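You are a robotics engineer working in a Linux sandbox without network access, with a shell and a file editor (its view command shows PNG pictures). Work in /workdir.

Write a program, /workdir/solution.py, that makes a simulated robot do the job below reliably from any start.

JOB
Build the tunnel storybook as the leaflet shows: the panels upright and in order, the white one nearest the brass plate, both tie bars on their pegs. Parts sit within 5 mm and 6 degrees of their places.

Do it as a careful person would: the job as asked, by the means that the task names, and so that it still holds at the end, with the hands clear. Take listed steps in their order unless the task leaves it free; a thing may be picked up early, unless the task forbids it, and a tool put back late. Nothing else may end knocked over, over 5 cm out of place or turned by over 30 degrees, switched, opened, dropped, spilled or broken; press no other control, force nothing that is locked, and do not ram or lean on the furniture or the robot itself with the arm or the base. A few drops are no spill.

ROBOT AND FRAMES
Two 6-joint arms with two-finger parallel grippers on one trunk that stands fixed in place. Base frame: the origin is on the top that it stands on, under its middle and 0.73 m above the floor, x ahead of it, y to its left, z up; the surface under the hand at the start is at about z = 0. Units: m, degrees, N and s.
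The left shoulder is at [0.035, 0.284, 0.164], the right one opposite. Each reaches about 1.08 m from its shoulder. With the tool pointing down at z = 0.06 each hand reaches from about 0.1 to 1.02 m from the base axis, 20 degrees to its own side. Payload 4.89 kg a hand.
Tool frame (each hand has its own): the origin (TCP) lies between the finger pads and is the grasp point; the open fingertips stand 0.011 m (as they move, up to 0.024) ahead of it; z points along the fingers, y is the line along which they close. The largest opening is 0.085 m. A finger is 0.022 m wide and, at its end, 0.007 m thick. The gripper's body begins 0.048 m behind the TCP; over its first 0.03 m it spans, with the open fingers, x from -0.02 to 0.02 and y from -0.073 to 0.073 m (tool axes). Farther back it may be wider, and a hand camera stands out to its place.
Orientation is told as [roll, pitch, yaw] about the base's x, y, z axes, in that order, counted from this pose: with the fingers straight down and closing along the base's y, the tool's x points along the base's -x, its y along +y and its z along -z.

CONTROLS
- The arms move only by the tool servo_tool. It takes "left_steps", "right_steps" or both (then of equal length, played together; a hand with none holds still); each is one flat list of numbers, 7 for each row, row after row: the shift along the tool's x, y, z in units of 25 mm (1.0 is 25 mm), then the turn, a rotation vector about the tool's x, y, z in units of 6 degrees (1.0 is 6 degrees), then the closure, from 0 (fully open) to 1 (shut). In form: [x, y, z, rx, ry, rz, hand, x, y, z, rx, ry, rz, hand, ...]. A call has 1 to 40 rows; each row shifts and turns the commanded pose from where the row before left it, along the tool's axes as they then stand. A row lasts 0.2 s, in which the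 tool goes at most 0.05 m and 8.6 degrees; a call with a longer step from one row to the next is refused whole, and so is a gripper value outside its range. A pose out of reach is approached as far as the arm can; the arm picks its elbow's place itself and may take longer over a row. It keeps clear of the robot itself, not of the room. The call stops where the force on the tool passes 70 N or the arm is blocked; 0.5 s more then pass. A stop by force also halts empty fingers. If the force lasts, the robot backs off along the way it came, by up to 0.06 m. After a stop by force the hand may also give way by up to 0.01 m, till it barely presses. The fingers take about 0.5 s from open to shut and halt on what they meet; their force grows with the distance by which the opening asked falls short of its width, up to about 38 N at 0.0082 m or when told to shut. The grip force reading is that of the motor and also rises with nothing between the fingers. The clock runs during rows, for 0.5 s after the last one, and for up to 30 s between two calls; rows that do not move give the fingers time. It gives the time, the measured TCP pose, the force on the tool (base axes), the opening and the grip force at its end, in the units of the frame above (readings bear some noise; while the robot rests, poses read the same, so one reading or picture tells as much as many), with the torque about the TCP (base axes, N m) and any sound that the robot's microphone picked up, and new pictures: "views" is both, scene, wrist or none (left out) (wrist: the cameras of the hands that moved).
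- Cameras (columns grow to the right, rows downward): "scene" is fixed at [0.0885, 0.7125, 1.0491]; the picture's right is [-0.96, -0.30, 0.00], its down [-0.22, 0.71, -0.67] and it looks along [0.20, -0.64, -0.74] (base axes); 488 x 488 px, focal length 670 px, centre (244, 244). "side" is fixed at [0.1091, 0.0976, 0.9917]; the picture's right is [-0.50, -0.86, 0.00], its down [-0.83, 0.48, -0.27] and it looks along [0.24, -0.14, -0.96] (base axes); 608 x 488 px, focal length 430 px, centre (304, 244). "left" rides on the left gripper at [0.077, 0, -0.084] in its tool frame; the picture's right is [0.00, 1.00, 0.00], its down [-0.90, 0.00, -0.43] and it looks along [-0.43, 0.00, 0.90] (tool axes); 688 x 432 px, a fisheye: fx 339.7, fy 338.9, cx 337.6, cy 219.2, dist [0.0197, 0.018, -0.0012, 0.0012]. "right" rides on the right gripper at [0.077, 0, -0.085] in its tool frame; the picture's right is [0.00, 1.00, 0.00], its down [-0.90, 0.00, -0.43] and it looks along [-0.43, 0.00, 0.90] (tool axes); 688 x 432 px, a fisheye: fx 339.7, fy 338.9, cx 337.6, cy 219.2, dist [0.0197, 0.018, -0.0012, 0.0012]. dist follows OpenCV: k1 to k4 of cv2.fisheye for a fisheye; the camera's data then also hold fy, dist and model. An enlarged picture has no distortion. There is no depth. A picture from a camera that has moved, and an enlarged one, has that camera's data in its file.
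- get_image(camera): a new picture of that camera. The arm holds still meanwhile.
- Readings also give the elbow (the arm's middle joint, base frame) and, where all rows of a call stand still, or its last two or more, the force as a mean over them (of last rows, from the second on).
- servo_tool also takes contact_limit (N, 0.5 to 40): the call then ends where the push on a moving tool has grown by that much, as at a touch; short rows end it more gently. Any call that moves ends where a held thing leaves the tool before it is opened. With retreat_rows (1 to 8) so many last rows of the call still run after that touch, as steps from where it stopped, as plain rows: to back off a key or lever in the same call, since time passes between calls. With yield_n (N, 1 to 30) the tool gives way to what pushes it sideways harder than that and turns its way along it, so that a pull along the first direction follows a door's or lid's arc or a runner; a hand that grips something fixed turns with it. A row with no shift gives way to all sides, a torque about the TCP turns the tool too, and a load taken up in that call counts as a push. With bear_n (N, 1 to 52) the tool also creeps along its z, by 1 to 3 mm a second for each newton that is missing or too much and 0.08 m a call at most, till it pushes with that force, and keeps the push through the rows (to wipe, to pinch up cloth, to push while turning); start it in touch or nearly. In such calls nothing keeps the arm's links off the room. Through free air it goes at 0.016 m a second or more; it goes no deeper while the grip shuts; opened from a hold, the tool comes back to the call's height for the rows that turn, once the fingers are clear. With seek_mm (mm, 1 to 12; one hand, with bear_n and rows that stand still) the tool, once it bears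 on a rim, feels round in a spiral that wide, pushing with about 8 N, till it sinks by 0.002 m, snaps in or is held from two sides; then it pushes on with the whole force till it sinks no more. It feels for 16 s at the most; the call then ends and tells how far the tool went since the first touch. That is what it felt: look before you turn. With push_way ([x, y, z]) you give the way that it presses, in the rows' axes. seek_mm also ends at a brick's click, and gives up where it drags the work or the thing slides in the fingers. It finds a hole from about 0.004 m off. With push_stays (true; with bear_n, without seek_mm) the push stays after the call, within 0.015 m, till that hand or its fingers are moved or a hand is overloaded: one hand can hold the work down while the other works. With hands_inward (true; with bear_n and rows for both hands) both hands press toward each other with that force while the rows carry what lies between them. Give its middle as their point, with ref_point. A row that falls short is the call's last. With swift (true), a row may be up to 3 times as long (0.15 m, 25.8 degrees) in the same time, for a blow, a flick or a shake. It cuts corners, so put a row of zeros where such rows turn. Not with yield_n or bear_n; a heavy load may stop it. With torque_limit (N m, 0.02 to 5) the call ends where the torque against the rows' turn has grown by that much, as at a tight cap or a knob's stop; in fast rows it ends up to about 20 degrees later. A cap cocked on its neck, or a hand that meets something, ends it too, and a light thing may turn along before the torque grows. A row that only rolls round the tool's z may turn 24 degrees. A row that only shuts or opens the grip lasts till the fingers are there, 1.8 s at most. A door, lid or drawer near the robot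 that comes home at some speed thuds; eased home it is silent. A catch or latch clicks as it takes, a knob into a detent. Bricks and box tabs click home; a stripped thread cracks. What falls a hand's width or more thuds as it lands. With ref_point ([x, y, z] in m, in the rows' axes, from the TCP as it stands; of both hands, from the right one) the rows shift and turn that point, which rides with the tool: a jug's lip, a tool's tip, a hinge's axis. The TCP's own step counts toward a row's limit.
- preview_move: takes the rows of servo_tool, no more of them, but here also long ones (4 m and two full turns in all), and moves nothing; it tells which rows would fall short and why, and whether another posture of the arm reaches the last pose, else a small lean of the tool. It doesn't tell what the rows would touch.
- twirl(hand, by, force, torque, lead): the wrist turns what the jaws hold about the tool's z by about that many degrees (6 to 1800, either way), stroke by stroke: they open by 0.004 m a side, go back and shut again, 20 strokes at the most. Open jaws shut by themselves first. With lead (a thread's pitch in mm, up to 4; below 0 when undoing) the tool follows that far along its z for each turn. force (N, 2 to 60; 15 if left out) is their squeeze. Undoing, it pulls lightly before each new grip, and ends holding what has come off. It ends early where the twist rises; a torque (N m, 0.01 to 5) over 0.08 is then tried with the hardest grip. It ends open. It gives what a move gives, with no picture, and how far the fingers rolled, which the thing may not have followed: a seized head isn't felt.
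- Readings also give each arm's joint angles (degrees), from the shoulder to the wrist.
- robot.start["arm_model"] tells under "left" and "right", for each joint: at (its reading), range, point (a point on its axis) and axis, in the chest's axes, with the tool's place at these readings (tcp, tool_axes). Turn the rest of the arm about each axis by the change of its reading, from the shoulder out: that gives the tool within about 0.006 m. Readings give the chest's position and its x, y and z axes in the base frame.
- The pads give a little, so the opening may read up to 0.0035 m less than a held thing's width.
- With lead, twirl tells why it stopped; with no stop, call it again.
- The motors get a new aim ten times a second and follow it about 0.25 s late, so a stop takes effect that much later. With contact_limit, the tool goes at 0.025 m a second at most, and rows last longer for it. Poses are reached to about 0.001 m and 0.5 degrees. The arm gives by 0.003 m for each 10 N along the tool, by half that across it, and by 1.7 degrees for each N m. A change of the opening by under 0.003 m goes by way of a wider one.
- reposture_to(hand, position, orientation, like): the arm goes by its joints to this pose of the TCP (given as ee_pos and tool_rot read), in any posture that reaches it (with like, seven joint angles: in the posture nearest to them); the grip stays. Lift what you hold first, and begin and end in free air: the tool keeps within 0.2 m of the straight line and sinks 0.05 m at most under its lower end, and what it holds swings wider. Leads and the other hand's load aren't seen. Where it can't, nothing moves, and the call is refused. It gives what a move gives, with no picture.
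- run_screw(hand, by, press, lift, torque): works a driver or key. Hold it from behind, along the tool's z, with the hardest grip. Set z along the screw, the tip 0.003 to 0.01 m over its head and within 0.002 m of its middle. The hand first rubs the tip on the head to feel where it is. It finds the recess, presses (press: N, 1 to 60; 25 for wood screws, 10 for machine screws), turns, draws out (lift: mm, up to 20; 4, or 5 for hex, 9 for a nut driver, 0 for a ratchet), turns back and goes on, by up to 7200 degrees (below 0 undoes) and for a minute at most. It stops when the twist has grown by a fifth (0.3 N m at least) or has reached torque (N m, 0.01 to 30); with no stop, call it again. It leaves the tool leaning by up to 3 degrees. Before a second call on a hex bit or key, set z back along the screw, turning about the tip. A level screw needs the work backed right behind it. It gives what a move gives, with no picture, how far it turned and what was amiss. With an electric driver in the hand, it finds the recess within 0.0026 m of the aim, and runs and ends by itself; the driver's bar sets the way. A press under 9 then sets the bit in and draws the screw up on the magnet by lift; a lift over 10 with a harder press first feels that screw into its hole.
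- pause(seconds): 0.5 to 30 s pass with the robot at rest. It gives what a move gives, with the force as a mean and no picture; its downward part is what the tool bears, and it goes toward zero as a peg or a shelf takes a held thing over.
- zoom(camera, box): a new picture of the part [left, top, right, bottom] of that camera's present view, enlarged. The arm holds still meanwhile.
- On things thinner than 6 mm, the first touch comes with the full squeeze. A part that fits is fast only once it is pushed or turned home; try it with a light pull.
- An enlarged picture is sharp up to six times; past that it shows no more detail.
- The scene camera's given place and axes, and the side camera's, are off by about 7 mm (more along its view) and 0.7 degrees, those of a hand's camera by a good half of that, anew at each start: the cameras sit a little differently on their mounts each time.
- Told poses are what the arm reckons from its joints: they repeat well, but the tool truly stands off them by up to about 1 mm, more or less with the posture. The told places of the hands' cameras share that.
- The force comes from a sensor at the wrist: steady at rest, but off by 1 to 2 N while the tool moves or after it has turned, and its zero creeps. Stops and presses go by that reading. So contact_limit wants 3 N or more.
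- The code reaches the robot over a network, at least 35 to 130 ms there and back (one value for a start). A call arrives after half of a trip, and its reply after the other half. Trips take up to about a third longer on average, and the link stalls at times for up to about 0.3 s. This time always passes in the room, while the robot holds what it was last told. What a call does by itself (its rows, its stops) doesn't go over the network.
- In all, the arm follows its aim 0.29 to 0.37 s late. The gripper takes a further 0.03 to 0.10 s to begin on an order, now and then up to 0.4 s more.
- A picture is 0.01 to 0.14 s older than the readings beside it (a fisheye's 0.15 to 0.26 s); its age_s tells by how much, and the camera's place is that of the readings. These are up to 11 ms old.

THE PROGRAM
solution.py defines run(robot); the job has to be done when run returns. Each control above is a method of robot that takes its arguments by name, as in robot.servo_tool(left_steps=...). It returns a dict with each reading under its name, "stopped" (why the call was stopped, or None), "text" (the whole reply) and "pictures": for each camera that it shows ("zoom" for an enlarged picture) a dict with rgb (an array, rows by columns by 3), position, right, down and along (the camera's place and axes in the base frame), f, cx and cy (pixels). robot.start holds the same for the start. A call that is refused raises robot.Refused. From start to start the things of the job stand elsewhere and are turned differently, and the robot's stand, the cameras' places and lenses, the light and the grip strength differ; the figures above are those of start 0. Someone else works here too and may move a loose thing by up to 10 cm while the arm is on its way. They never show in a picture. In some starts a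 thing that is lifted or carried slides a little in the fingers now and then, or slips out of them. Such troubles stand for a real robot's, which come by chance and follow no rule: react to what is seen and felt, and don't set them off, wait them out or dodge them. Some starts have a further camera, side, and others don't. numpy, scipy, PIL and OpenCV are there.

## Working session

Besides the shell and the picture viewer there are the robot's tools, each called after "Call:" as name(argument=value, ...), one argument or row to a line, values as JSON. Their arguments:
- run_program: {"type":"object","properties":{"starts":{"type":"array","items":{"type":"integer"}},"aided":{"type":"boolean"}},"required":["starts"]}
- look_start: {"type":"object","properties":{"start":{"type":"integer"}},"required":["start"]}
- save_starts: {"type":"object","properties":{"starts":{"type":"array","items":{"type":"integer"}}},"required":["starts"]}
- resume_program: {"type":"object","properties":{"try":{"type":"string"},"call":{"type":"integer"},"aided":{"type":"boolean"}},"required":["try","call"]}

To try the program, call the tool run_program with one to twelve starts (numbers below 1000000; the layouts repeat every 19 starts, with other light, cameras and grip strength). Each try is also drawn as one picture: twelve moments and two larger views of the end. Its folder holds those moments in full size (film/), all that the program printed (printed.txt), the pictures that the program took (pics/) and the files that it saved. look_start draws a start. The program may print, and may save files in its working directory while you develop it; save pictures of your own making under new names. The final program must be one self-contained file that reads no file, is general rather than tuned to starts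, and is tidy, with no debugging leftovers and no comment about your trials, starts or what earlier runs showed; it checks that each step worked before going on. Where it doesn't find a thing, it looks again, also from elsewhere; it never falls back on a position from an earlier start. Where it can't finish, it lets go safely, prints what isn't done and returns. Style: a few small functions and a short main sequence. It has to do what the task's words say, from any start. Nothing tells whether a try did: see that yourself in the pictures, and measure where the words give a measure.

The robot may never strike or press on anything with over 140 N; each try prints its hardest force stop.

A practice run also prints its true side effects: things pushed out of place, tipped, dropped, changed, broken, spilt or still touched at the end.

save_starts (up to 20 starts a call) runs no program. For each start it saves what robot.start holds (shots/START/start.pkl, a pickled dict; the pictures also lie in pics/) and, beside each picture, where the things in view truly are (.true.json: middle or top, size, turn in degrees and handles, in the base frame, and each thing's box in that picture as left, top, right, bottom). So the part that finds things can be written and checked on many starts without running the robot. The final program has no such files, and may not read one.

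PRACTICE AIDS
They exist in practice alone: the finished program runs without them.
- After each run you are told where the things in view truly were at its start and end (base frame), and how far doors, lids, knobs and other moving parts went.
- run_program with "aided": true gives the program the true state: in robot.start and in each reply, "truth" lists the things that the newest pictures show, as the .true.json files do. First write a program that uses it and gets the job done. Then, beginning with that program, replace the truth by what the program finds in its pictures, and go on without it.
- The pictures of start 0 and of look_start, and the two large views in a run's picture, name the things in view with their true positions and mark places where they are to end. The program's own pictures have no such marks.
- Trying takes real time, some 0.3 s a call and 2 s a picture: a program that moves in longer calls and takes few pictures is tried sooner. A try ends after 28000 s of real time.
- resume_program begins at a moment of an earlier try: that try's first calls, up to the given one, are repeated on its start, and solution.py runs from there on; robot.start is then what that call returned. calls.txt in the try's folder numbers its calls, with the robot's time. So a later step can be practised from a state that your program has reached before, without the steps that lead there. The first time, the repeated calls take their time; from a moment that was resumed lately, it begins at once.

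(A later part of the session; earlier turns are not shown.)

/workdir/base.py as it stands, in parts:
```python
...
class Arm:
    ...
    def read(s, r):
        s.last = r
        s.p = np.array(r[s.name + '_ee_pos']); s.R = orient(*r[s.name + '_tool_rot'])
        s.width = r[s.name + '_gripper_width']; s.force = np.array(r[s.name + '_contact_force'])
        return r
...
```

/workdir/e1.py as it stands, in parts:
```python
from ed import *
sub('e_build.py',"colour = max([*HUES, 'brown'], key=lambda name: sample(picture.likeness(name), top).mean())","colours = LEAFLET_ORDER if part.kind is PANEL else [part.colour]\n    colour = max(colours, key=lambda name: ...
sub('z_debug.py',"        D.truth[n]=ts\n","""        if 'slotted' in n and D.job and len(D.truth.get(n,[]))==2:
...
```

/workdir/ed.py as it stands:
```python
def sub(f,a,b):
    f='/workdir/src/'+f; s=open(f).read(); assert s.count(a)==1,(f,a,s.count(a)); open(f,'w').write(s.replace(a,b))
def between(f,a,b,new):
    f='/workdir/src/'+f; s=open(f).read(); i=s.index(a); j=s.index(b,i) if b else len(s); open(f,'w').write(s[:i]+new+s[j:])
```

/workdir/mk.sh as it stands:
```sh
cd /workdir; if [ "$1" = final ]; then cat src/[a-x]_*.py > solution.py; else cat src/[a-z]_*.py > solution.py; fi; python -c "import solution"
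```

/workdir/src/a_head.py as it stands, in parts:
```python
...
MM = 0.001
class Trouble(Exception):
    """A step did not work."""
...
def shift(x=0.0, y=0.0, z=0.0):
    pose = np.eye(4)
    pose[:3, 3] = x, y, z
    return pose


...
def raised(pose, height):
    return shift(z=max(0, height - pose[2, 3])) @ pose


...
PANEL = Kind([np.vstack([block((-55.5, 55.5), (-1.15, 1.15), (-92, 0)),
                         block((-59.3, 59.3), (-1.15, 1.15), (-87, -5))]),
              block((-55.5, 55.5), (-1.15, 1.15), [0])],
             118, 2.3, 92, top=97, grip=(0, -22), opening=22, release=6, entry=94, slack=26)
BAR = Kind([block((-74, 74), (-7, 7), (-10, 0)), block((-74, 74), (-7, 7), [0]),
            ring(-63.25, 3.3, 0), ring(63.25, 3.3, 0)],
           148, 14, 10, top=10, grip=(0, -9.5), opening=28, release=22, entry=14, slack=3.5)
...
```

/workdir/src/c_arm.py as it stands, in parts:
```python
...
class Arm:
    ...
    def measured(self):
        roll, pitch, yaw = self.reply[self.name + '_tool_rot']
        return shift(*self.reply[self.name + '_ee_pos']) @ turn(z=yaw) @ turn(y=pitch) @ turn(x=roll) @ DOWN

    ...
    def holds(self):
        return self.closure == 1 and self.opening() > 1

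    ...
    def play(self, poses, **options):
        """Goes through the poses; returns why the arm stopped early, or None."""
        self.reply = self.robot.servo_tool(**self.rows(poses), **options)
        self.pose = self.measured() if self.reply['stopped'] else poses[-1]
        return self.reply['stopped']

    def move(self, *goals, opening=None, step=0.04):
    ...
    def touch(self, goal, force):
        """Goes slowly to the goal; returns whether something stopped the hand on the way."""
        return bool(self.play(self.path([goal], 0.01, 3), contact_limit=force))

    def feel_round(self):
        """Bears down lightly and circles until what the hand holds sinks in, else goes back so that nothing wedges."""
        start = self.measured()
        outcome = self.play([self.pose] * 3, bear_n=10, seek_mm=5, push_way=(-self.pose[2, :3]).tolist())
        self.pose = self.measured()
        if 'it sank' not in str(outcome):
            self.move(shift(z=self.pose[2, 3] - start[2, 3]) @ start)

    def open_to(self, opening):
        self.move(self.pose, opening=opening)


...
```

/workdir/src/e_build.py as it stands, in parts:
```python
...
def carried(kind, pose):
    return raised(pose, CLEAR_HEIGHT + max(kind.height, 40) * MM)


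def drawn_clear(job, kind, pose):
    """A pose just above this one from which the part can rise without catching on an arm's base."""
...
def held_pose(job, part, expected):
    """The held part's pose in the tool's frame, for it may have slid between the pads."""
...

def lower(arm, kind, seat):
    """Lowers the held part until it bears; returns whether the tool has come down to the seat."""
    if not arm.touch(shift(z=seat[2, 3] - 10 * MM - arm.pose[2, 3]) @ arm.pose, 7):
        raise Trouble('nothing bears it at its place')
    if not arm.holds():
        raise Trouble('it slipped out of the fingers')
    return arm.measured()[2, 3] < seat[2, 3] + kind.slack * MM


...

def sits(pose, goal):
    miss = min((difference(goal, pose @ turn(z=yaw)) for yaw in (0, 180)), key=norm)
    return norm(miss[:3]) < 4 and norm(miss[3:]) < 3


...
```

```bash
cd /workdir && cat src/d_job.py
```

```text
# ---------------------------------------------------------------- finding the plinth and the parts

OVERVIEWS = [(0.44, 0.15, 0.40, 15), (0.30, 0.02, 0.36, 5), (0.34, -0.12, 0.36, 28), (0.30, -0.25, 0.32, 10),
             (0.48, -0.12, 0.33, 15)]  # x, y, z, pitch
CLEAR_HEIGHT = 0.165  # what is carried passes over the book and the racks at this height


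class Job:
    """The arm, its camera and what is known of the table."""

    def __init__(self, robot):
        self.arm, self.other_arm = Arm(robot, 'left'), Arm(robot, 'right')
        self.eye = Eye(robot, self.arm)
        self.plinth, self.parts = Part('plinth', PLINTH, 'brown'), leaflet_parts()
        self.leaflet, self.pictures = None, []

    def goal(self, part):
        return self.plinth.pose @ part.place

    def around(self, part):
        """The (shape, pose) pairs of all known things but this part."""
        return [(LEAFLET, self.leaflet)] + [(other.kind.shape, other.pose) for other in [self.plinth, *self.parts]
                                            if other is not part and other.pose is not None]


def make_room(job):
    job.arm.move(raised(job.arm.pose, 0.40), tool_at(*OVERVIEWS[0]))
    job.other_arm.move(raised(job.other_arm.pose, 0.42), tool_at(0.42, -0.22, 0.6), tool_at(0.18, -0.115, 0.69, 0, 20))


def overview(job, yaw=0):
    pictures = []
    job.arm.open_to(85)
    for view in OVERVIEWS:
        if job.arm.reaches(tool_at(*view) @ turn(z=yaw)):
            job.arm.move(tool_at(*view) @ turn(z=yaw))
            pictures.append(job.eye.wide())
    return pictures


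def footprint(part, margin):
    local = apply(inv(part.pose), PLAN)[..., :2] / MM
    return np.all(abs(local) < np.divide([part.kind.length, part.kind.width], 2) + margin, axis=-1)


def candidates(job, part, pictures):
    """Where the overview suggests that the part is, likeliest first, with its front toward the robot."""
    kind, allowed = part.kind, True
    plan = plan_view(pictures, part.colour, (kind.top - min(kind.height / 5, 5)) * MM)
    if part is not job.plinth:
        aside, ahead, _ = np.moveaxis(apply(inv(job.leaflet), PLAN), -1, 0)
        allowed = footprint(job.plinth, 330) & ~footprint(job.plinth, 12)
        allowed &= (ahead > 0.01) | (abs(aside) > 0.24 - ahead)
    for other in job.parts:
        if other is not part and other.pose is not None:
            if other.colour == part.colour:
                plan *= ~footprint(other, 8)
            elif kind is BAR:
                allowed &= ~footprint(other, 25)
    poses = find_patches(plan, allowed, kind.length, max(kind.width, 4))
    return [raised(pose, kind.top * MM) for pose in poses]


def fit_plinth(picture, pose):
    pose, _ = rough_fit(picture, PLINTH_TOP, pose, 'brown', [15, 15, 0, 0, 0, 4], [1.5, 1.5, 1, 1, 1, 1])
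    pose = max((pose @ turn(z=yaw) for yaw in (0, 90, 180, 270)),
               key=lambda turned: sample(picture.light, picture.project(apply(turned, BRASS_PLATE))).mean())
    pose, _ = rough_fit(picture, PLINTH.shape, pose, 'brown', [6, 6, 9, 0, 0, 1], [1.5, 1.5, 3, 1, 1, 1])
    return fine_fit(picture, PLINTH.shape, pose, [5, 5, 5, 2, 2, 2])


def calibrate(job, guess):
    """Fits the camera's mounting error and the plinth's pose to views of the plinth from several sides."""
    eye, sights = job.eye, []
    for pitch, yaw, aside in ((25, 0, 50), (20, 80, 40), (0, 80, -40), (0, 0, -50), (0, 0, 50), (0, -90, 50),
                              (0, -90, -50), (25, -90, -40)):
        job.arm.move(eye.aimed_at(guess[:3, 3], 0.27, pitch, yaw) @ shift(y=aside * MM))
        picture = eye.close_up(apply(guess, PLINTH_TOP[0]))
        pose, share = fit_plinth(picture, guess)
        if share > 0.5:
            sights.append((picture.camera, inv(picture.camera) @ pose))
            guess = shift(*pose[:2, 3], guess[2, 3]) @ turn(z=turn_of(pose)[2])

    def unpack(values):
        return nudge(values[:6]), guess @ nudge([*values[6:9], 0, 0, values[9]])

    def misses(values):
        fix, plinth = unpack(values)
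        seen = [difference(plinth, camera @ fix @ pose) / [0.3, 0.3, 0.4, 0.25, 0.25, 0.1] for camera, pose in sights]
        return np.r_[np.ravel(seen), values / [4, 4, 4, 0.4, 0.4, 0.4, 20, 20, 1, 5]]

    if len(sights) >= 6:
        eye.fix, job.plinth.pose = unpack(least_squares(misses, np.zeros(10), loss='soft_l1').x)


def find_leaflet(job, pictures):
    """The leaflet's foot is the long straight edge behind the plinth at which the table's colour ends."""
    table = plan_view(pictures, 'table', 0)
    offset = PLAN - job.plinth.pose[:3, 3]
    behind = (offset[..., 0] > 0.1) & (abs(offset[..., 1]) < 0.25)
    feet = find_patches(np.roll(table, 2, axis=0) - np.roll(table, -2, axis=0), behind, 420, 6)
    return feet[0] @ turn(x=LEAFLET_SLOPE) if feet else None


def find_parts(job, pictures):
    job.pictures = pictures
    loose = [part for part in job.parts if not part.built]
    for part in loose:
        part.pose = None
    for part in loose:
        part.guesses = candidates(job, part, pictures)
        part.pose = part.guesses[0] if part.guesses else None


def survey(job):
    """Finds the plinth, the leaflet and the parts, looking again with the hand turned if need be."""
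    for yaw in (0, 45, -45):
        pictures = overview(job, yaw)
        for guess in candidates(job, job.plinth, pictures)[:1]:
            calibrate(job, guess)
        for picture in pictures:
            picture.camera = told_pose(picture.data) @ job.eye.fix
        if job.plinth.pose is not None:
            job.leaflet = find_leaflet(job, pictures)
        if job.leaflet is not None:
            return find_parts(job, pictures)
    raise Trouble('the plinth and the leaflet were not found')


def free_spot(job, bar):
    """A pose for the bar on the bare table, with room all round it."""
    free = ramp(plan_view(job.pictures, 'table', 0), 0.2, 0.5)
    for arm, distance in ((job.arm, 0.26), (job.other_arm, 0.12)):
        free *= norm(PLAN[..., :2] - arm.root[:2], axis=-1) > distance
    for other in [job.plinth, *job.parts]:
        if other is not bar and other.pose is not None:
            free *= ~footprint(other, 5 if other.kind is BAR else 35)
    room = np.array([2 * patch_mean(free, BAR.length + 12, BAR.width + 44, yaw)
                     + patch_mean(free, BAR.length + 40, BAR.width + 80, yaw) for yaw in range(0, 180, 15)])
    best, *cell = np.unravel_index(np.argmax(room - 0.1 * norm(PLAN - [0.2, 0, 0], axis=-1)), room.shape)
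    return shift(*PLAN[tuple(cell)][:2], BAR.top * MM) @ turn(z=15 * best)
```

```bash
cd /workdir && grep -h "STOP" runs/04[3-5]_*/o.txt runs/037_*/o.txt runs/040_*/o.txt 2>/dev/null | sed 's/STOP [0-9]*//; s/[0-9.]\+/N/g' | sort | uniq -c | sort -rn | cut -c1-330 | head -12; cat y_seek.txt; cat src/b_vision.py
```

```text
def resumed(robot):
    robot.start['arm_model']={'left':{'point':[[0.06,0.42,0]]},'right':{'point':[[0.06,-0.42,0]]}}
    robot.start['pictures']=robot.get_image(camera='left')['pictures']
    return Job(robot)
def run(robot):
    job=resumed(robot); arm=job.arm; arm.closure=1
    P=np.array(D.truth['dark wooden plinth'][0]['centre'])
    def side(): return min(D.truth['black pleated side'],key=lambda t:norm(t['centre'][:2]-arm.pose[:2,3]))
    arm.move(shift(z=.008)@arm.pose); t=side(); LOG('at',t['centre'],t['tilt'],P*1000)
    base=shift(*(P[:2]-[0,.0587]-t['centre'][:2]))@arm.pose
    for F in (3,4,6):
      for dx,dy in ((3,0),(0,2.5),(-3,0),(0,-2.5),(3,-2)):
        arm.move(shift(dx*MM,dy*MM)@base); arm.touch(shift(z=-.04)@arm.pose,4); a=side(); t0=D.t; start=arm.measured(); o=''
        if a['centre'][2]>.085:
            o=_play(arm,[arm.pose]*3,bear_n=F,seek_mm=5,push_way=(-arm.pose[2,:3]).tolist()); arm.pose=arm.measured(); d=(arm.pose-start)[:3,3]/MM
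            if 'it sank' not in str(o): arm.move(shift(z=d[2]*MM)@start)
            o=(str(o)[-60:-40],d,round(D.t-t0)); arm.touch(shift(z=-.03)@arm.pose,5)
        b=side(); arm.move(raised(arm.pose,base[2,3]),step=.02)
        LOG('R',F,dx,dy,a['centre'][2],a['tilt'],*o,b['centre'][2],b['tilt'],side()['tilt'],D.truth['dark wooden plinth'][0]['centre'][2])
        if side()['tilt']>3: return


# ---------------------------------------------------------------- pictures

def sample(image, pixels):
    """The image's values at an array of pixel positions."""
    at = pixels.reshape(len(pixels), -1, 2).astype(np.float32)
    values = cv2.remap(image, at, None, cv2.INTER_LINEAR, borderMode=cv2.BORDER_REPLICATE)
    return values.reshape(pixels.shape[:-1] + image.shape[2:])


def span(reach, step):
    return np.arange(-reach, reach + step / 2, step)


def ramp(value, zero, one):
    return np.clip((value - zero) / (one - zero), 0, 1)


def told_pose(data):
    return frame(data['position'], [data['right'], data['down'], data['along']])


def project(data, camera, points):
    """The pixels at which a camera with this lens data and this pose sees the points."""
    local = apply(inv(camera), points)
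    scale = 1 / np.maximum(local[..., 2:], MM)
    if data.get('model') == 'fisheye':
        radius = np.maximum(norm(local[..., :2], axis=-1, keepdims=True), 1e-9)
        angle = np.arctan2(radius, local[..., 2:])
        scale = angle * np.polyval([*data['dist'][::-1], 1], angle ** 2) / radius
    return local[..., :2] * scale * [data['f'], data.get('fy', data['f'])] + [data['cx'] - 0.5, data['cy'] - 0.5]


def hidden(viewpoint, points, things):
    """Which points lie behind a piece of these (shape, pose) pairs."""
    behind = np.zeros(points.shape[:-1], bool)
    for shape, pose in things:
        origin = apply(inv(pose), viewpoint)
        slopes = np.float32(1 / np.moveaxis(apply(inv(pose), points) - origin + 1e-12, -1, 0))
        for piece in shape:
            ends = np.float32([piece.min(axis=0), piece.max(axis=0)] - origin)
            first, second = (np.einsum('i,i...->i...', end, slopes) for end in ends)
            enter, leave = np.minimum(first, second).max(axis=0), np.maximum(first, second).min(axis=0)
            behind |= (enter < leave) & (enter > 0) & (enter < 0.995)
    return behind


def hue_and_light(rgb):
    logs = np.log(cv2.GaussianBlur(np.float32(rgb), (0, 0), 0.7) + 8)
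    return logs[..., ::2] - logs[..., 1:2], logs.mean(axis=2)


class Picture:
    """A picture with its camera's pose and what stands in its view; hue and light are relative to the table's."""

    def __init__(self, data, camera, table_hue, things):
        self.data, self.camera, self.things = data, camera, things
        hue, light = hue_and_light(data['rgb'])
        self.hue = hue - np.float32(table_hue)
        self.light = light - np.average(light, weights=(self.likeness('table') + 0.001) * np.exp(2 * light))
        self.tone = np.dstack([self.hue, 0.6 * self.light])

    def project(self, points):
        return project(self.data, self.camera, points)

    def shows(self, points):
        pixels = self.project(points)
        inside = np.all((pixels > 3) & (pixels < np.array(self.light.shape[::-1]) - 4), axis=-1)
        return inside & ~hidden(self.camera[:3, 3], points, self.things)

    def likeness(self, colour):
        """For each pixel, from 0 to 1, how much it looks like that colour."""
        strength = norm(self.hue, axis=2)
        if colour == 'table':
            return ramp(strength, 0.2, 0.1)
        if colour == 'brown':
            redness = self.hue @ np.float32([0.85, 0.53])
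            return ramp(redness, 0.02, 0.07) * ramp(redness, 0.3, 0.2) * ramp(strength, 0.45, 0.3)
        paint = np.float32(HUES[colour])
        along = self.hue @ paint / (paint @ paint)
        aside = self.hue @ np.float32([-paint[1], paint[0]]) / norm(paint)
        alike = ramp(along, 0.1, 0.6) * np.exp(-(aside / (0.05 + 0.15 * strength)) ** 2)
        if colour == 'white':
            alike *= ramp(self.light, -0.7, -0.3) * ramp(along, 2.2, 1.6)
        if colour == 'black':
            alike *= ramp(self.light, 0.1, -0.25) * ramp(along, 1.7, 1.3)
        return alike


# ---------------------------------------------------------------- finding things in a plan of the table

CELL = 2 * MM
PLAN = np.stack(np.meshgrid(np.arange(-0.04, 0.76, CELL), np.arange(-0.72, 0.44, CELL), [0.0], indexing='ij'),
                axis=-1)[:, :, 0]


def plan_view(pictures, colour, height):
    """Where the pictures agree that something of this colour lies at this height."""
    points = PLAN + [0, 0, height]
    total, count = 0, 0
    for picture in pictures:
        shown = picture.shows(points)
        total = total + shown * np.log(sample(picture.likeness(colour), picture.project(points)) + 0.1)
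        count = count + shown
    return np.float32((np.exp(total / np.maximum(count, 1)) - 0.1) * np.minimum(count / min(2, len(pictures)), 1))


def patch_mean(plan, length, width, yaw):
    """The plan's mean over a turned rectangle (sizes in mm) around each cell."""
    reach = int(np.hypot(length / 2, width / 2) * MM / CELL) + 2
    x, y = np.mgrid[-reach:reach + 1, -reach:reach + 1] * CELL / MM
    cos, sin = np.cos(np.radians(yaw)), np.sin(np.radians(yaw))
    kernel = (ramp(abs(x * cos + y * sin), length / 2 + 1, length / 2 - 1)
              * ramp(abs(y * cos - x * sin), width / 2 + 1, width / 2 - 1))
    return cv2.filter2D(plan, -1, np.float32(kernel / kernel.sum()), borderType=cv2.BORDER_CONSTANT)


def find_patches(plan, allowed, length, width):
    """The poses of the three rectangles that stand out most in the allowed part of the plan, best first."""
    score, heading = np.zeros_like(plan), np.zeros_like(plan)
    share = length * width / ((length + 24) * (width + 24))
    for yaw in range(0, 180, 3):
        inner, outer = patch_mean(plan, length, width, yaw), patch_mean(plan, length + 24, width + 24, yaw)
        contrast = allowed * (inner - outer) / (1 - share)
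        heading[contrast > score] = yaw
        score = np.maximum(score, contrast)
    poses = []
    while len(poses) < 3 and score.max() > 0.07:
        cell = np.unravel_index(score.argmax(), score.shape)
        poses.append(shift(*PLAN[cell]) @ turn(z=heading[cell]))
        local = apply(inv(poses[-1]), PLAN)[..., :2] / MM
        score[np.all(abs(local) < [length * 0.8, width / 2 + 14], axis=-1)] = 0
    return poses


# ---------------------------------------------------------------- fitting a shape's outline to a picture

def outline(picture, shape, pose):
    """Points on the shape's visible outline and marks, in its frame, and their outward directions in the picture."""
    rows, covered = [], np.zeros(picture.light.shape, np.uint8)
    for piece in shape:
        pixels = picture.project(apply(pose, piece))
        hull = cv2.convexHull(np.float32(pixels), returnPoints=False)[:, 0]
        solid = np.ptp(piece[:, 2]) > 0
        if solid:
            cv2.fillConvexPoly(covered, np.int32(np.clip(pixels[hull], -1e5, 1e5) * 16), 1, shift=4)
        for a, b in zip(hull, np.roll(hull, -1)):
            (right, down), length = pixels[b] - pixels[a], norm(pixels[b] - pixels[a])
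            rows += [[*point, down / length, -right / length, solid]
                     for point in np.linspace(piece[a], piece[b], int(1.6 * np.sqrt(length)))[1:-1]]
    points, normals, solid = np.split(np.reshape(rows, (-1, 6)), [3, 5], axis=1)
    outside = picture.project(apply(pose, points)) + 2.5 * normals
    keep = picture.shows(apply(pose, points)) & (sample(covered, outside) * solid[:, 0] == 0)
    if keep.sum() < 15:
        raise Trouble('the camera has no view of it')
    return points[keep], normals[keep]


def nearest_edges(picture, pixels, normals, reach):
    """The clearest edge within `reach` pixels across each outline point, and a weight for its contrast."""
    steps = np.arange(-reach - 1, reach + 1.1, 0.25)
    lines = pixels[:, None] + normals[:, None] * steps[:, None]
    tangents = normals[:, None, ::-1] * [1, -1]
    profile = np.mean([sample(picture.tone, lines + tangents * k) for k in (-1.5, 0, 1.5)], axis=0)
    contrast = norm(profile[:, 8:] - profile[:, :-8], axis=2)
    best = (contrast * (1 - 0.3 * (steps[4:-4] / reach) ** 2)).argmax(axis=1)
    weights = ramp(contrast[np.arange(len(best)), best], 0.02, 0.08)
    return pixels + normals * steps[4:-4][best, None], weights


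def rough_fit(picture, shape, pose, colour, ranges, steps):
    """Searches ever more finely for the pose with the colour inside its outline and contrast across it."""
    points, normals = outline(picture, shape, pose)
    layers = np.float32(np.dstack([picture.tone, picture.likeness(colour)]))
    pixels_per_mm = picture.data['f'] * MM / norm(apply(pose, points) - picture.camera[:3, 3], axis=1, keepdims=True)

    def score(nudges, margin):
        poses = np.array([pose @ nudge(six) for six in nudges])
        pixels = picture.project(points @ poses[:, :3, :3].transpose(0, 2, 1) + poses[:, None, :3, 3])
        change = sample(layers, pixels - margin * normals) - sample(layers, pixels + margin * normals)
        return (ramp(norm(change[..., :3], axis=2), 0.03, 0.25) + change[..., 3]).mean(axis=1) / 2

    nudges = np.array(list(itertools.product(*map(span, ranges, steps))))
    around = np.array(list(itertools.product(*map(span, np.minimum(ranges, steps), steps))))
    for scale in (1, 0.5, 0.25):
        margin = np.maximum(2, scale * pixels_per_mm)
        scores = np.concatenate([score(some, margin) for some in np.array_split(nudges, len(nudges) // 1000 + 1)])
        order = np.argsort(0.002 * norm(nudges, axis=1) - scores)
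        best, nudges = nudges[order[0]], np.unique(np.vstack(nudges[order[:30], None] + around * scale / 2), axis=0)
    return pose @ nudge(best), scores[order[0]]


def fine_fit(picture, shape, pose, leeway):
    """The pose that lays the outline on the picture's edges, and the share of the outline that has an edge."""
    six = np.zeros(6)
    for reach in (7, 4, 2.5):
        points, normals = outline(picture, shape, pose @ nudge(six * leeway))

        def place(values):
            return picture.project(apply(pose @ nudge(values * leeway), points))

        def misses(values):
            return ((place(values) - edges) * normals).sum(axis=1)

        edges, weights = nearest_edges(picture, place(six), normals, reach)
        six = least_squares(lambda values: np.r_[weights * np.tanh(misses(values) * 3 / reach), values], six).x
    return pose @ nudge(six * leeway), np.mean(weights * (abs(misses(six)) < 1.2))
```

```bash
cd /workdir && grep -h "SEEK\|STOP" runs/0[2-4]*/o.txt 2>/dev/null | sed 's/STOP [0-9]*//; s/[0-9]\+\.[0-9]\+/N/g' | sort | uniq -c | sort -rn | cut -c1-330 | head -12; grep -h "^R\|^at" runs/04[45]*/o.txt | cut -c1-150; grep -rh "seek" runs/043_start69/calls.txt | cut -c1-500 | head -3
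```

```text
     10   SEEK : [N, N, -N]
      7   SEEK : [-N, N, -N]
      7   SEEK : [-N, -N, -N]
      5   SEEK : [N, -N, -N]
      5     stopped in row 3 (left hand): the held thing left the tool; the commanded pose is now the measured one
      4     stopped in row 8 (left hand): the held thing left the tool; the commanded pose is now the measured one
      3     stopped in row 9 (left hand): the held thing left the tool; the commanded pose is now the measured one
      3     stopped in row 11 (left hand): the held thing left the tool; the commanded pose is now the measured one
      2     stopped in row 7 (left hand): the held thing left the tool; the commanded pose is now the measured one
      2     stopped in row 10 (left hand): the held thing left the tool; the commanded pose is now the measured one
      1   SEEK : [-N, -N, N]
at [0.392, -0.171, 0.103] 0 [ 390. -113.   19.]
R 3 3 0 0.095 1 d from two sides; th [ -2.8  -0.2 -19.3] 8 0.076 0 0 0.019
R 3 0 2.5 0.096 0 d from two sides; th [ -1.   -0.9 -19.7] 7 0.076 0 1 0.019
R 3 -3 0 0.095 1 d from two sides; th [  1.6   1.  -18.6] 6 0.076 0 0 0.019
R 3 0 -2.5 0.096 0 d from two sides; th [ -1.5   3.1 -20.4] 13 0.076 0 0 0.019
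R 3 3 -2 0.096 0  [-5.8  6.5  0.1] 14 0.095 1 0 0.019
R 4 3 0 0.095 1 d from two sides; th [ -2.1   2.  -17.8] 10 0.077 1 1 0.019
R 4 0 2.5 0.076 1 0.076 1 1 0.019
R 4 -3 0 0.094 1  [-3.5  0.3 -2.3] 19 0.091 5 5 0.019
at [0.34, -0.12, 0.104] 0 [340. -62.  19.]
R 3 3 0 0.095 0 d from two sides; th [ -2.2   0.1 -19.8] 9 0.076 0 0 0.019
R 3 0 2.5 0.096 0 d from two sides; th [  0.7  -1.8 -20.3] 9 0.076 0 0 0.019
R 3 -3 0 0.095 0 d from two sides; th [  3.3  -0.9 -19.4] 14 0.076 0 0 0.019
R 3 0 -2.5 0.096 1 d from two sides; th [ -0.2   2.5 -20.7] 10 0.076 0 0 0.019
R 3 3 -2 0.096 0 d from two sides; th [ -1.8   1.5 -18.9] 8 0.077 1 1 0.019
R 4 3 0 0.096 0 d from two sides; th [ -3.9  -0.8 -19.9] 8 0.076 0 0 0.019
R 4 0 2.5 0.096 0 d from two sides; th [ -0.8  -3.3 -20. ] 11 0.076 0 0 0.019
R 4 -3 0 0.095 1 d from two sides; th [  2.7  -0.3 -19.7] 10 0.076 0 0 0.019
R 4 0 -2.5 0.095 1 d from two sides; th [  0.5   1.  -19. ] 5 0.076 0 0 0.019
R 4 3 -2 0.095 2 d from two sides; th [ -2.2   1.6 -18.9] 6 0.076 0 1 0.019
R 6 3 0 0.097 1 d from two sides; th [ -1.   -1.1 -20.5] 6 0.076 1 1 0.019
R 6 0 2.5 0.096 0 d from two sides; th [ -0.2  -3.3 -20.4] 8 0.076 0 0 0.019
R 6 -3 0 0.096 0 d from two sides; th [  3.   -1.5 -20.3] 9 0.076 0 0 0.019
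R 6 0 -2.5 0.076 1 0.076 1 0 0.019
R 6 3 -2 0.096 0 d from two sides; th [ -2.3   3.  -18.9] 10 0.076 1 1 0.019
```

```bash
cd /workdir && python - <<'E'
from ed import *
between('c_arm.py','    def feel_round(self):','    def open_to','''    def feel_round(self):
        """Bears down lightly and circles; returns whether what the hand holds sank in, and goes back if it did not."""
        start = self.measured()
        self.play([self.pose] * 3, bear_n=4, seek_mm=5, push_way=(-self.pose[2, :3]).tolist())
        self.pose = self.measured()
        depth = start[2, 3] - self.pose[2, 3]
        if depth < 6 * MM:
            self.move(shift(z=-depth) @ start)
        return depth >= 6 * MM

''')
between('e_build.py','def lower(','def sits','''def lower(arm, seat, force):
    """Lowers the held part until it bears; returns how many mm the tool has stopped above the seat."""
    if not arm.touch(shift(z=seat[2, 3] - 10 * MM - arm.pose[2, 3]) @ arm.pose, force):
        raise Trouble('nothing bears it at its place')
    if not arm.holds():
        raise Trouble('it slipped out of the fingers')
    return (arm.measured()[2, 3] - seat[2, 3]) / MM


def put(job, part, grip, goal):
    arm, kind, above = job.arm, part.kind, carried(part.kind, goal)
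    for _ in range(1 if kind is PANEL else 3):
        arm.move(above @ grip)
        part.pose, held = goal, held_pose(job, part, inv(grip))
        seat = goal @ inv(held)
        arm.move(above @ inv(held), shift(z=(kind.entry + 22) * MM) @ seat)
        gap = lower(arm, seat, 6)
        if kind is not PANEL and gap > 0.6 * kind.entry and arm.feel_round():
            gap = lower(arm, seat, 6)
        if gap < kind.slack:
            return arm.open_to(kind.release)
        arm.move(raised(arm.pose, (above @ grip)[2, 3]), step=0.02)
    raise Trouble('it does not go in')


def put_back(job, part, grip, origin):
    """Sets the held part down where it came from, to be gripped afresh."""
    arm, above = job.arm, carried(part.kind, drawn_clear(job, part.kind, origin)) @ grip
    arm.move(raised(arm.pose, above[2, 3]), above, step=0.025)
    for _ in range(4):
        arm.touch(shift(z=-above[2, 3]) @ above, 4)
        gap = arm.measured()[2, 3] - (origin @ grip)[2, 3]
        if part.kind is BAR or not arm.holds() or gap < 8 * MM or arm.feel_round():
            break
    arm.open_to(part.kind.release)
    part.pose = shift(*(above @ inv(grip) - origin)[:2, 3]) @ origin


''')
sub('e_build.py','def lower(arm, seat, force):','def lower(arm, seat):')
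sub('e_build.py','@ arm.pose, force):','@ arm.pose, 6):')
s=open('src/e_build.py').read().replace('lower(arm, seat, 6)','lower(arm, seat)'); open('src/e_build.py','w').write(s)
E
cp y_inject.txt src/y_test.py; sh mk.sh; grep -n "stopped\|force" runs/040_start69/calls.txt | head -5; head -3 runs/040_start69/calls.txt | cut -c1-300; ls runs/040_start69
```

```text
1 3.6 s servo_tool
2 8.3 s servo_tool
3 9.7 s servo_tool
calls.txt
film
film.png
pics
printed.txt
solution.py
```

Call:
run_program(
  starts=[69,76,79],
  aided=true,
)

```text
start 69: the program ran to its end; ended at 662 s after 339 calls; force stops 0; side effects: none; picture: runs/046_start69/film.png
truly, at the start (base frame, m): black pleated side middle [0.385, 0.191, 0.069], turned 176.0 degrees; black pleated side middle [0.448, -0.27, 0.069], turned -153.0 degrees; white painted panel middle [0.364, -0.314, 0.051], turned -63.0 degrees; green painted panel middle [0.201, 0.205, 0.051], turned -94.0 degrees; yellow painted panel middle [0.284, -0.355, 0.051], turned -63.0 degrees; teal painted panel middle [0.336, 0.194, 0.051], turned -94.0 degrees; pink painted panel middle [0.404, -0.293, 0.051], turned -63.0 degrees; blue painted panel middle [0.246, 0.201, 0.051], turned -94.0 degrees; red painted panel middle [0.324, -0.334, 0.051], turned -63.0 degrees; orange painted panel middle [0.291, 0.198, 0.051], turned -94.0 degrees; dark tie bar middle [0.172, -0.094, 0.005], turned -98.0 degrees; dark tie bar middle [0.483, -0.068, 0.005], turned -76.0 degrees; storybook leaflet middle [0.624, -0.062, 0.133], turned -90.0 degrees; brown front cover middle [0.49, 0.442, 0.014], turned -90.0 degrees; dark wooden plinth middle [0.34, -0.062, 0.019], turned -90.0 degrees; orange page flap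 middle [0.405, 0.42, 0.012], turned to -0.0 degrees (shut 180.0, open 0.0)
truly, at the end (base frame, m): black pleated side middle [0.341, -0.003, 0.076], turned -90.0 degrees; black pleated side middle [0.341, -0.12, 0.076], turned 90.0 degrees; white painted panel middle [0.281, -0.063, 0.078], turned -90.0 degrees; green painted panel middle [0.299, -0.062, 0.078], turned -90.0 degrees; yellow painted panel middle [0.316, -0.062, 0.078], turned -90.0 degrees; teal painted panel middle [0.333, -0.062, 0.078], turned -90.0 degrees; pink painted panel middle [0.35, -0.062, 0.078], turned -90.0 degrees; blue painted panel middle [0.367, -0.062, 0.078], turned -90.0 degrees; red painted panel middle [0.384, -0.062, 0.078], turned -90.0 degrees; orange painted panel middle [0.4, -0.062, 0.078], turned -90.0 degrees; dark tie bar middle [0.405, -0.062, 0.131], turned -90.0 degrees; dark tie bar middle [0.276, -0.062, 0.131], turned -90.0 degrees; dark wooden plinth middle [0.341, -0.062, 0.019], turned -90.0 degrees; slotted rack middle [0.377, -0.307, 0.01], turned -63.0 degrees; storybook leaflet middle [0.624, -0.062, 0.133], turned -90.0 degrees; slotted rack middle [0.294, 0.198, 0.01], turned -95.0 degrees
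truly, parts that move: orange page flap turns from 180 (shut) to 0 (open) degrees: -0 at the start, -0 to -0 on the way, -0 at the end; purple page flap turns from 180 (shut) to 0 (open) degrees: -0 at the start, -0 to -0 on the way, -0 at the end
red panel: it does not go in
teal panel: it does not go in
green panel: it does not go in
green panel: stopped in row 8 (left hand): the held thing left the tool; the commanded pose is now the measured one
white panel: it does not go in
The storybook is built.

start 76: the program ran to its end; ended at 760 s after 382 calls; force stops 0; side effects: none; picture: runs/046_start76/film.png
truly, at the start (base frame, m): black pleated side middle [0.457, 0.128, 0.069], turned 167.0 degrees; black pleated side middle [0.452, -0.294, 0.069], turned 176.0 degrees; white painted panel middle [0.357, -0.288, 0.051], turned -94.0 degrees; green painted panel middle [0.277, 0.169, 0.051], turned -103.0 degrees; yellow painted panel middle [0.268, -0.283, 0.051], turned -94.0 degrees; teal painted panel middle [0.409, 0.139, 0.051], turned -103.0 degrees; pink painted panel middle [0.402, -0.291, 0.051], turned -94.0 degrees; blue painted panel middle [0.321, 0.159, 0.051], turned -103.0 degrees; red painted panel middle [0.312, -0.286, 0.051], turned -94.0 degrees; orange painted panel middle [0.365, 0.149, 0.051], turned -103.0 degrees; dark tie bar middle [0.167, -0.347, 0.005], turned 80.0 degrees; dark tie bar middle [0.473, -0.094, 0.005], turned 80.0 degrees; storybook leaflet middle [0.624, -0.062, 0.133], turned -90.0 degrees; slotted rack middle [0.373, 0.147, 0.01], turned -103.0 degrees; dark wooden plinth middle [0.34, -0.062, 0.019], turned -90.0 degrees; slotted rack middle [0.365, -0.289, 0.01], turned -94.0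 degrees
truly, at the end (base frame, m): black pleated side middle [0.341, -0.004, 0.076], turned -90.0 degrees; black pleated side middle [0.34, -0.121, 0.076], turned 90.0 degrees; white painted panel middle [0.281, -0.063, 0.078], turned -90.0 degrees; green painted panel middle [0.299, -0.063, 0.078], turned -90.0 degrees; yellow painted panel middle [0.315, -0.063, 0.078], turned -90.0 degrees; teal painted panel middle [0.333, -0.063, 0.078], turned -90.0 degrees; pink painted panel middle [0.349, -0.063, 0.078], turned -90.0 degrees; blue painted panel middle [0.366, -0.063, 0.078], turned -91.0 degrees; red painted panel middle [0.383, -0.063, 0.078], turned -90.0 degrees; orange painted panel middle [0.4, -0.063, 0.078], turned -90.0 degrees; dark tie bar middle [0.275, -0.064, 0.131], turned 90.0 degrees; dark tie bar middle [0.404, -0.063, 0.131], turned 90.0 degrees; dark wooden plinth middle [0.341, -0.062, 0.019], turned -90.0 degrees; slotted rack middle [0.374, 0.147, 0.01], turned -102.0 degrees; slotted rack middle [0.368, -0.289, 0.01], turned -94.0 degrees; storybook leaflet middle [0.624, -0.062, 0.133], turned -90.0 degrees
truly, parts that move: orange page flap turns from 180 (shut) to 0 (open) degrees: -0 at the start, -0 to -0 on the way, -0 at the end; purple page flap turns from 180 (shut) to 0 (open) degrees: -0 at the start, -0 to -0 on the way, -0 at the end
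left side: it does not sit squarely in the fingers
red panel: it does not go in
teal panel: it does not go in
yellow panel: it does not go in
white panel: it does not go in
The storybook is built.

start 79: the program ran to its end; ended at 721 s after 370 calls; force stops 0; side effects: none; picture: runs/046_start79/film.png
truly, at the start (base frame, m): black pleated side middle [0.514, 0.127, 0.069], turned 173.0 degrees; black pleated side middle [0.403, -0.319, 0.069], turned -156.0 degrees; white painted panel middle [0.316, -0.357, 0.051], turned -66.0 degrees; green painted panel middle [0.33, 0.149, 0.051], turned -97.0 degrees; yellow painted panel middle [0.234, -0.393, 0.051], turned -66.0 degrees; teal painted panel middle [0.464, 0.133, 0.051], turned -97.0 degrees; pink painted panel middle [0.357, -0.339, 0.051], turned -66.0 degrees; blue painted panel middle [0.375, 0.143, 0.051], turned -97.0 degrees; red painted panel middle [0.275, -0.375, 0.051], turned -66.0 degrees; orange painted panel middle [0.42, 0.138, 0.051], turned -97.0 degrees; dark tie bar middle [0.212, -0.079, 0.005], turned -179.0 degrees; dark tie bar middle [0.534, -0.178, 0.005], turned -92.0 degrees; storybook leaflet middle [0.674, -0.112, 0.133], turned -90.0 degrees; slotted rack middle [0.428, 0.137, 0.01], turned -97.0 degrees; orange page flap middle [0.455, 0.37, 0.012], turned to -0.0 degrees (shut 180.0, open 0.0); brown front cover middle [0.54, 0.392, 0.014], turned -90.0 degrees
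truly, at the end (base frame, m): black pleated side middle [0.391, -0.17, 0.076], turned 90.0 degrees; black pleated side middle [0.391, -0.053, 0.076], turned -90.0 degrees; white painted panel middle [0.331, -0.112, 0.078], turned -90.0 degrees; green painted panel middle [0.349, -0.112, 0.078], turned -90.0 degrees; yellow painted panel middle [0.366, -0.112, 0.078], turned -90.0 degrees; teal painted panel middle [0.382, -0.112, 0.078], turned -90.0 degrees; pink painted panel middle [0.399, -0.112, 0.078], turned -90.0 degrees; blue painted panel middle [0.416, -0.112, 0.078], turned -90.0 degrees; red painted panel middle [0.434, -0.112, 0.078], turned -90.0 degrees; orange painted panel middle [0.451, -0.112, 0.078], turned -90.0 degrees; dark tie bar middle [0.456, -0.113, 0.131], turned -90.0 degrees; dark tie bar middle [0.326, -0.113, 0.131], turned -90.0 degrees; dark wooden plinth middle [0.391, -0.112, 0.019], turned -90.0 degrees; slotted rack middle [0.432, 0.137, 0.01], turned -97.0 degrees; slotted rack middle [0.332, -0.35, 0.01], turned -67.0 degrees; storybook leaflet middle [0.674, -0.112, 0.133], turned -90.0 degrees
truly, parts that move: orange page flap turns from 180 (shut) to 0 (open) degrees: -0 at the start, -0 to -0 on the way, -0 at the end; purple page flap turns from 180 (shut) to 0 (open) degrees: -0 at the start, -0 to -0 on the way, -0 at the end
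red panel: it does not go in
teal panel: it does not go in
green panel: it does not go in
white panel: it does not go in
front tie bar: the fingers met something on their way
The storybook is built.
```

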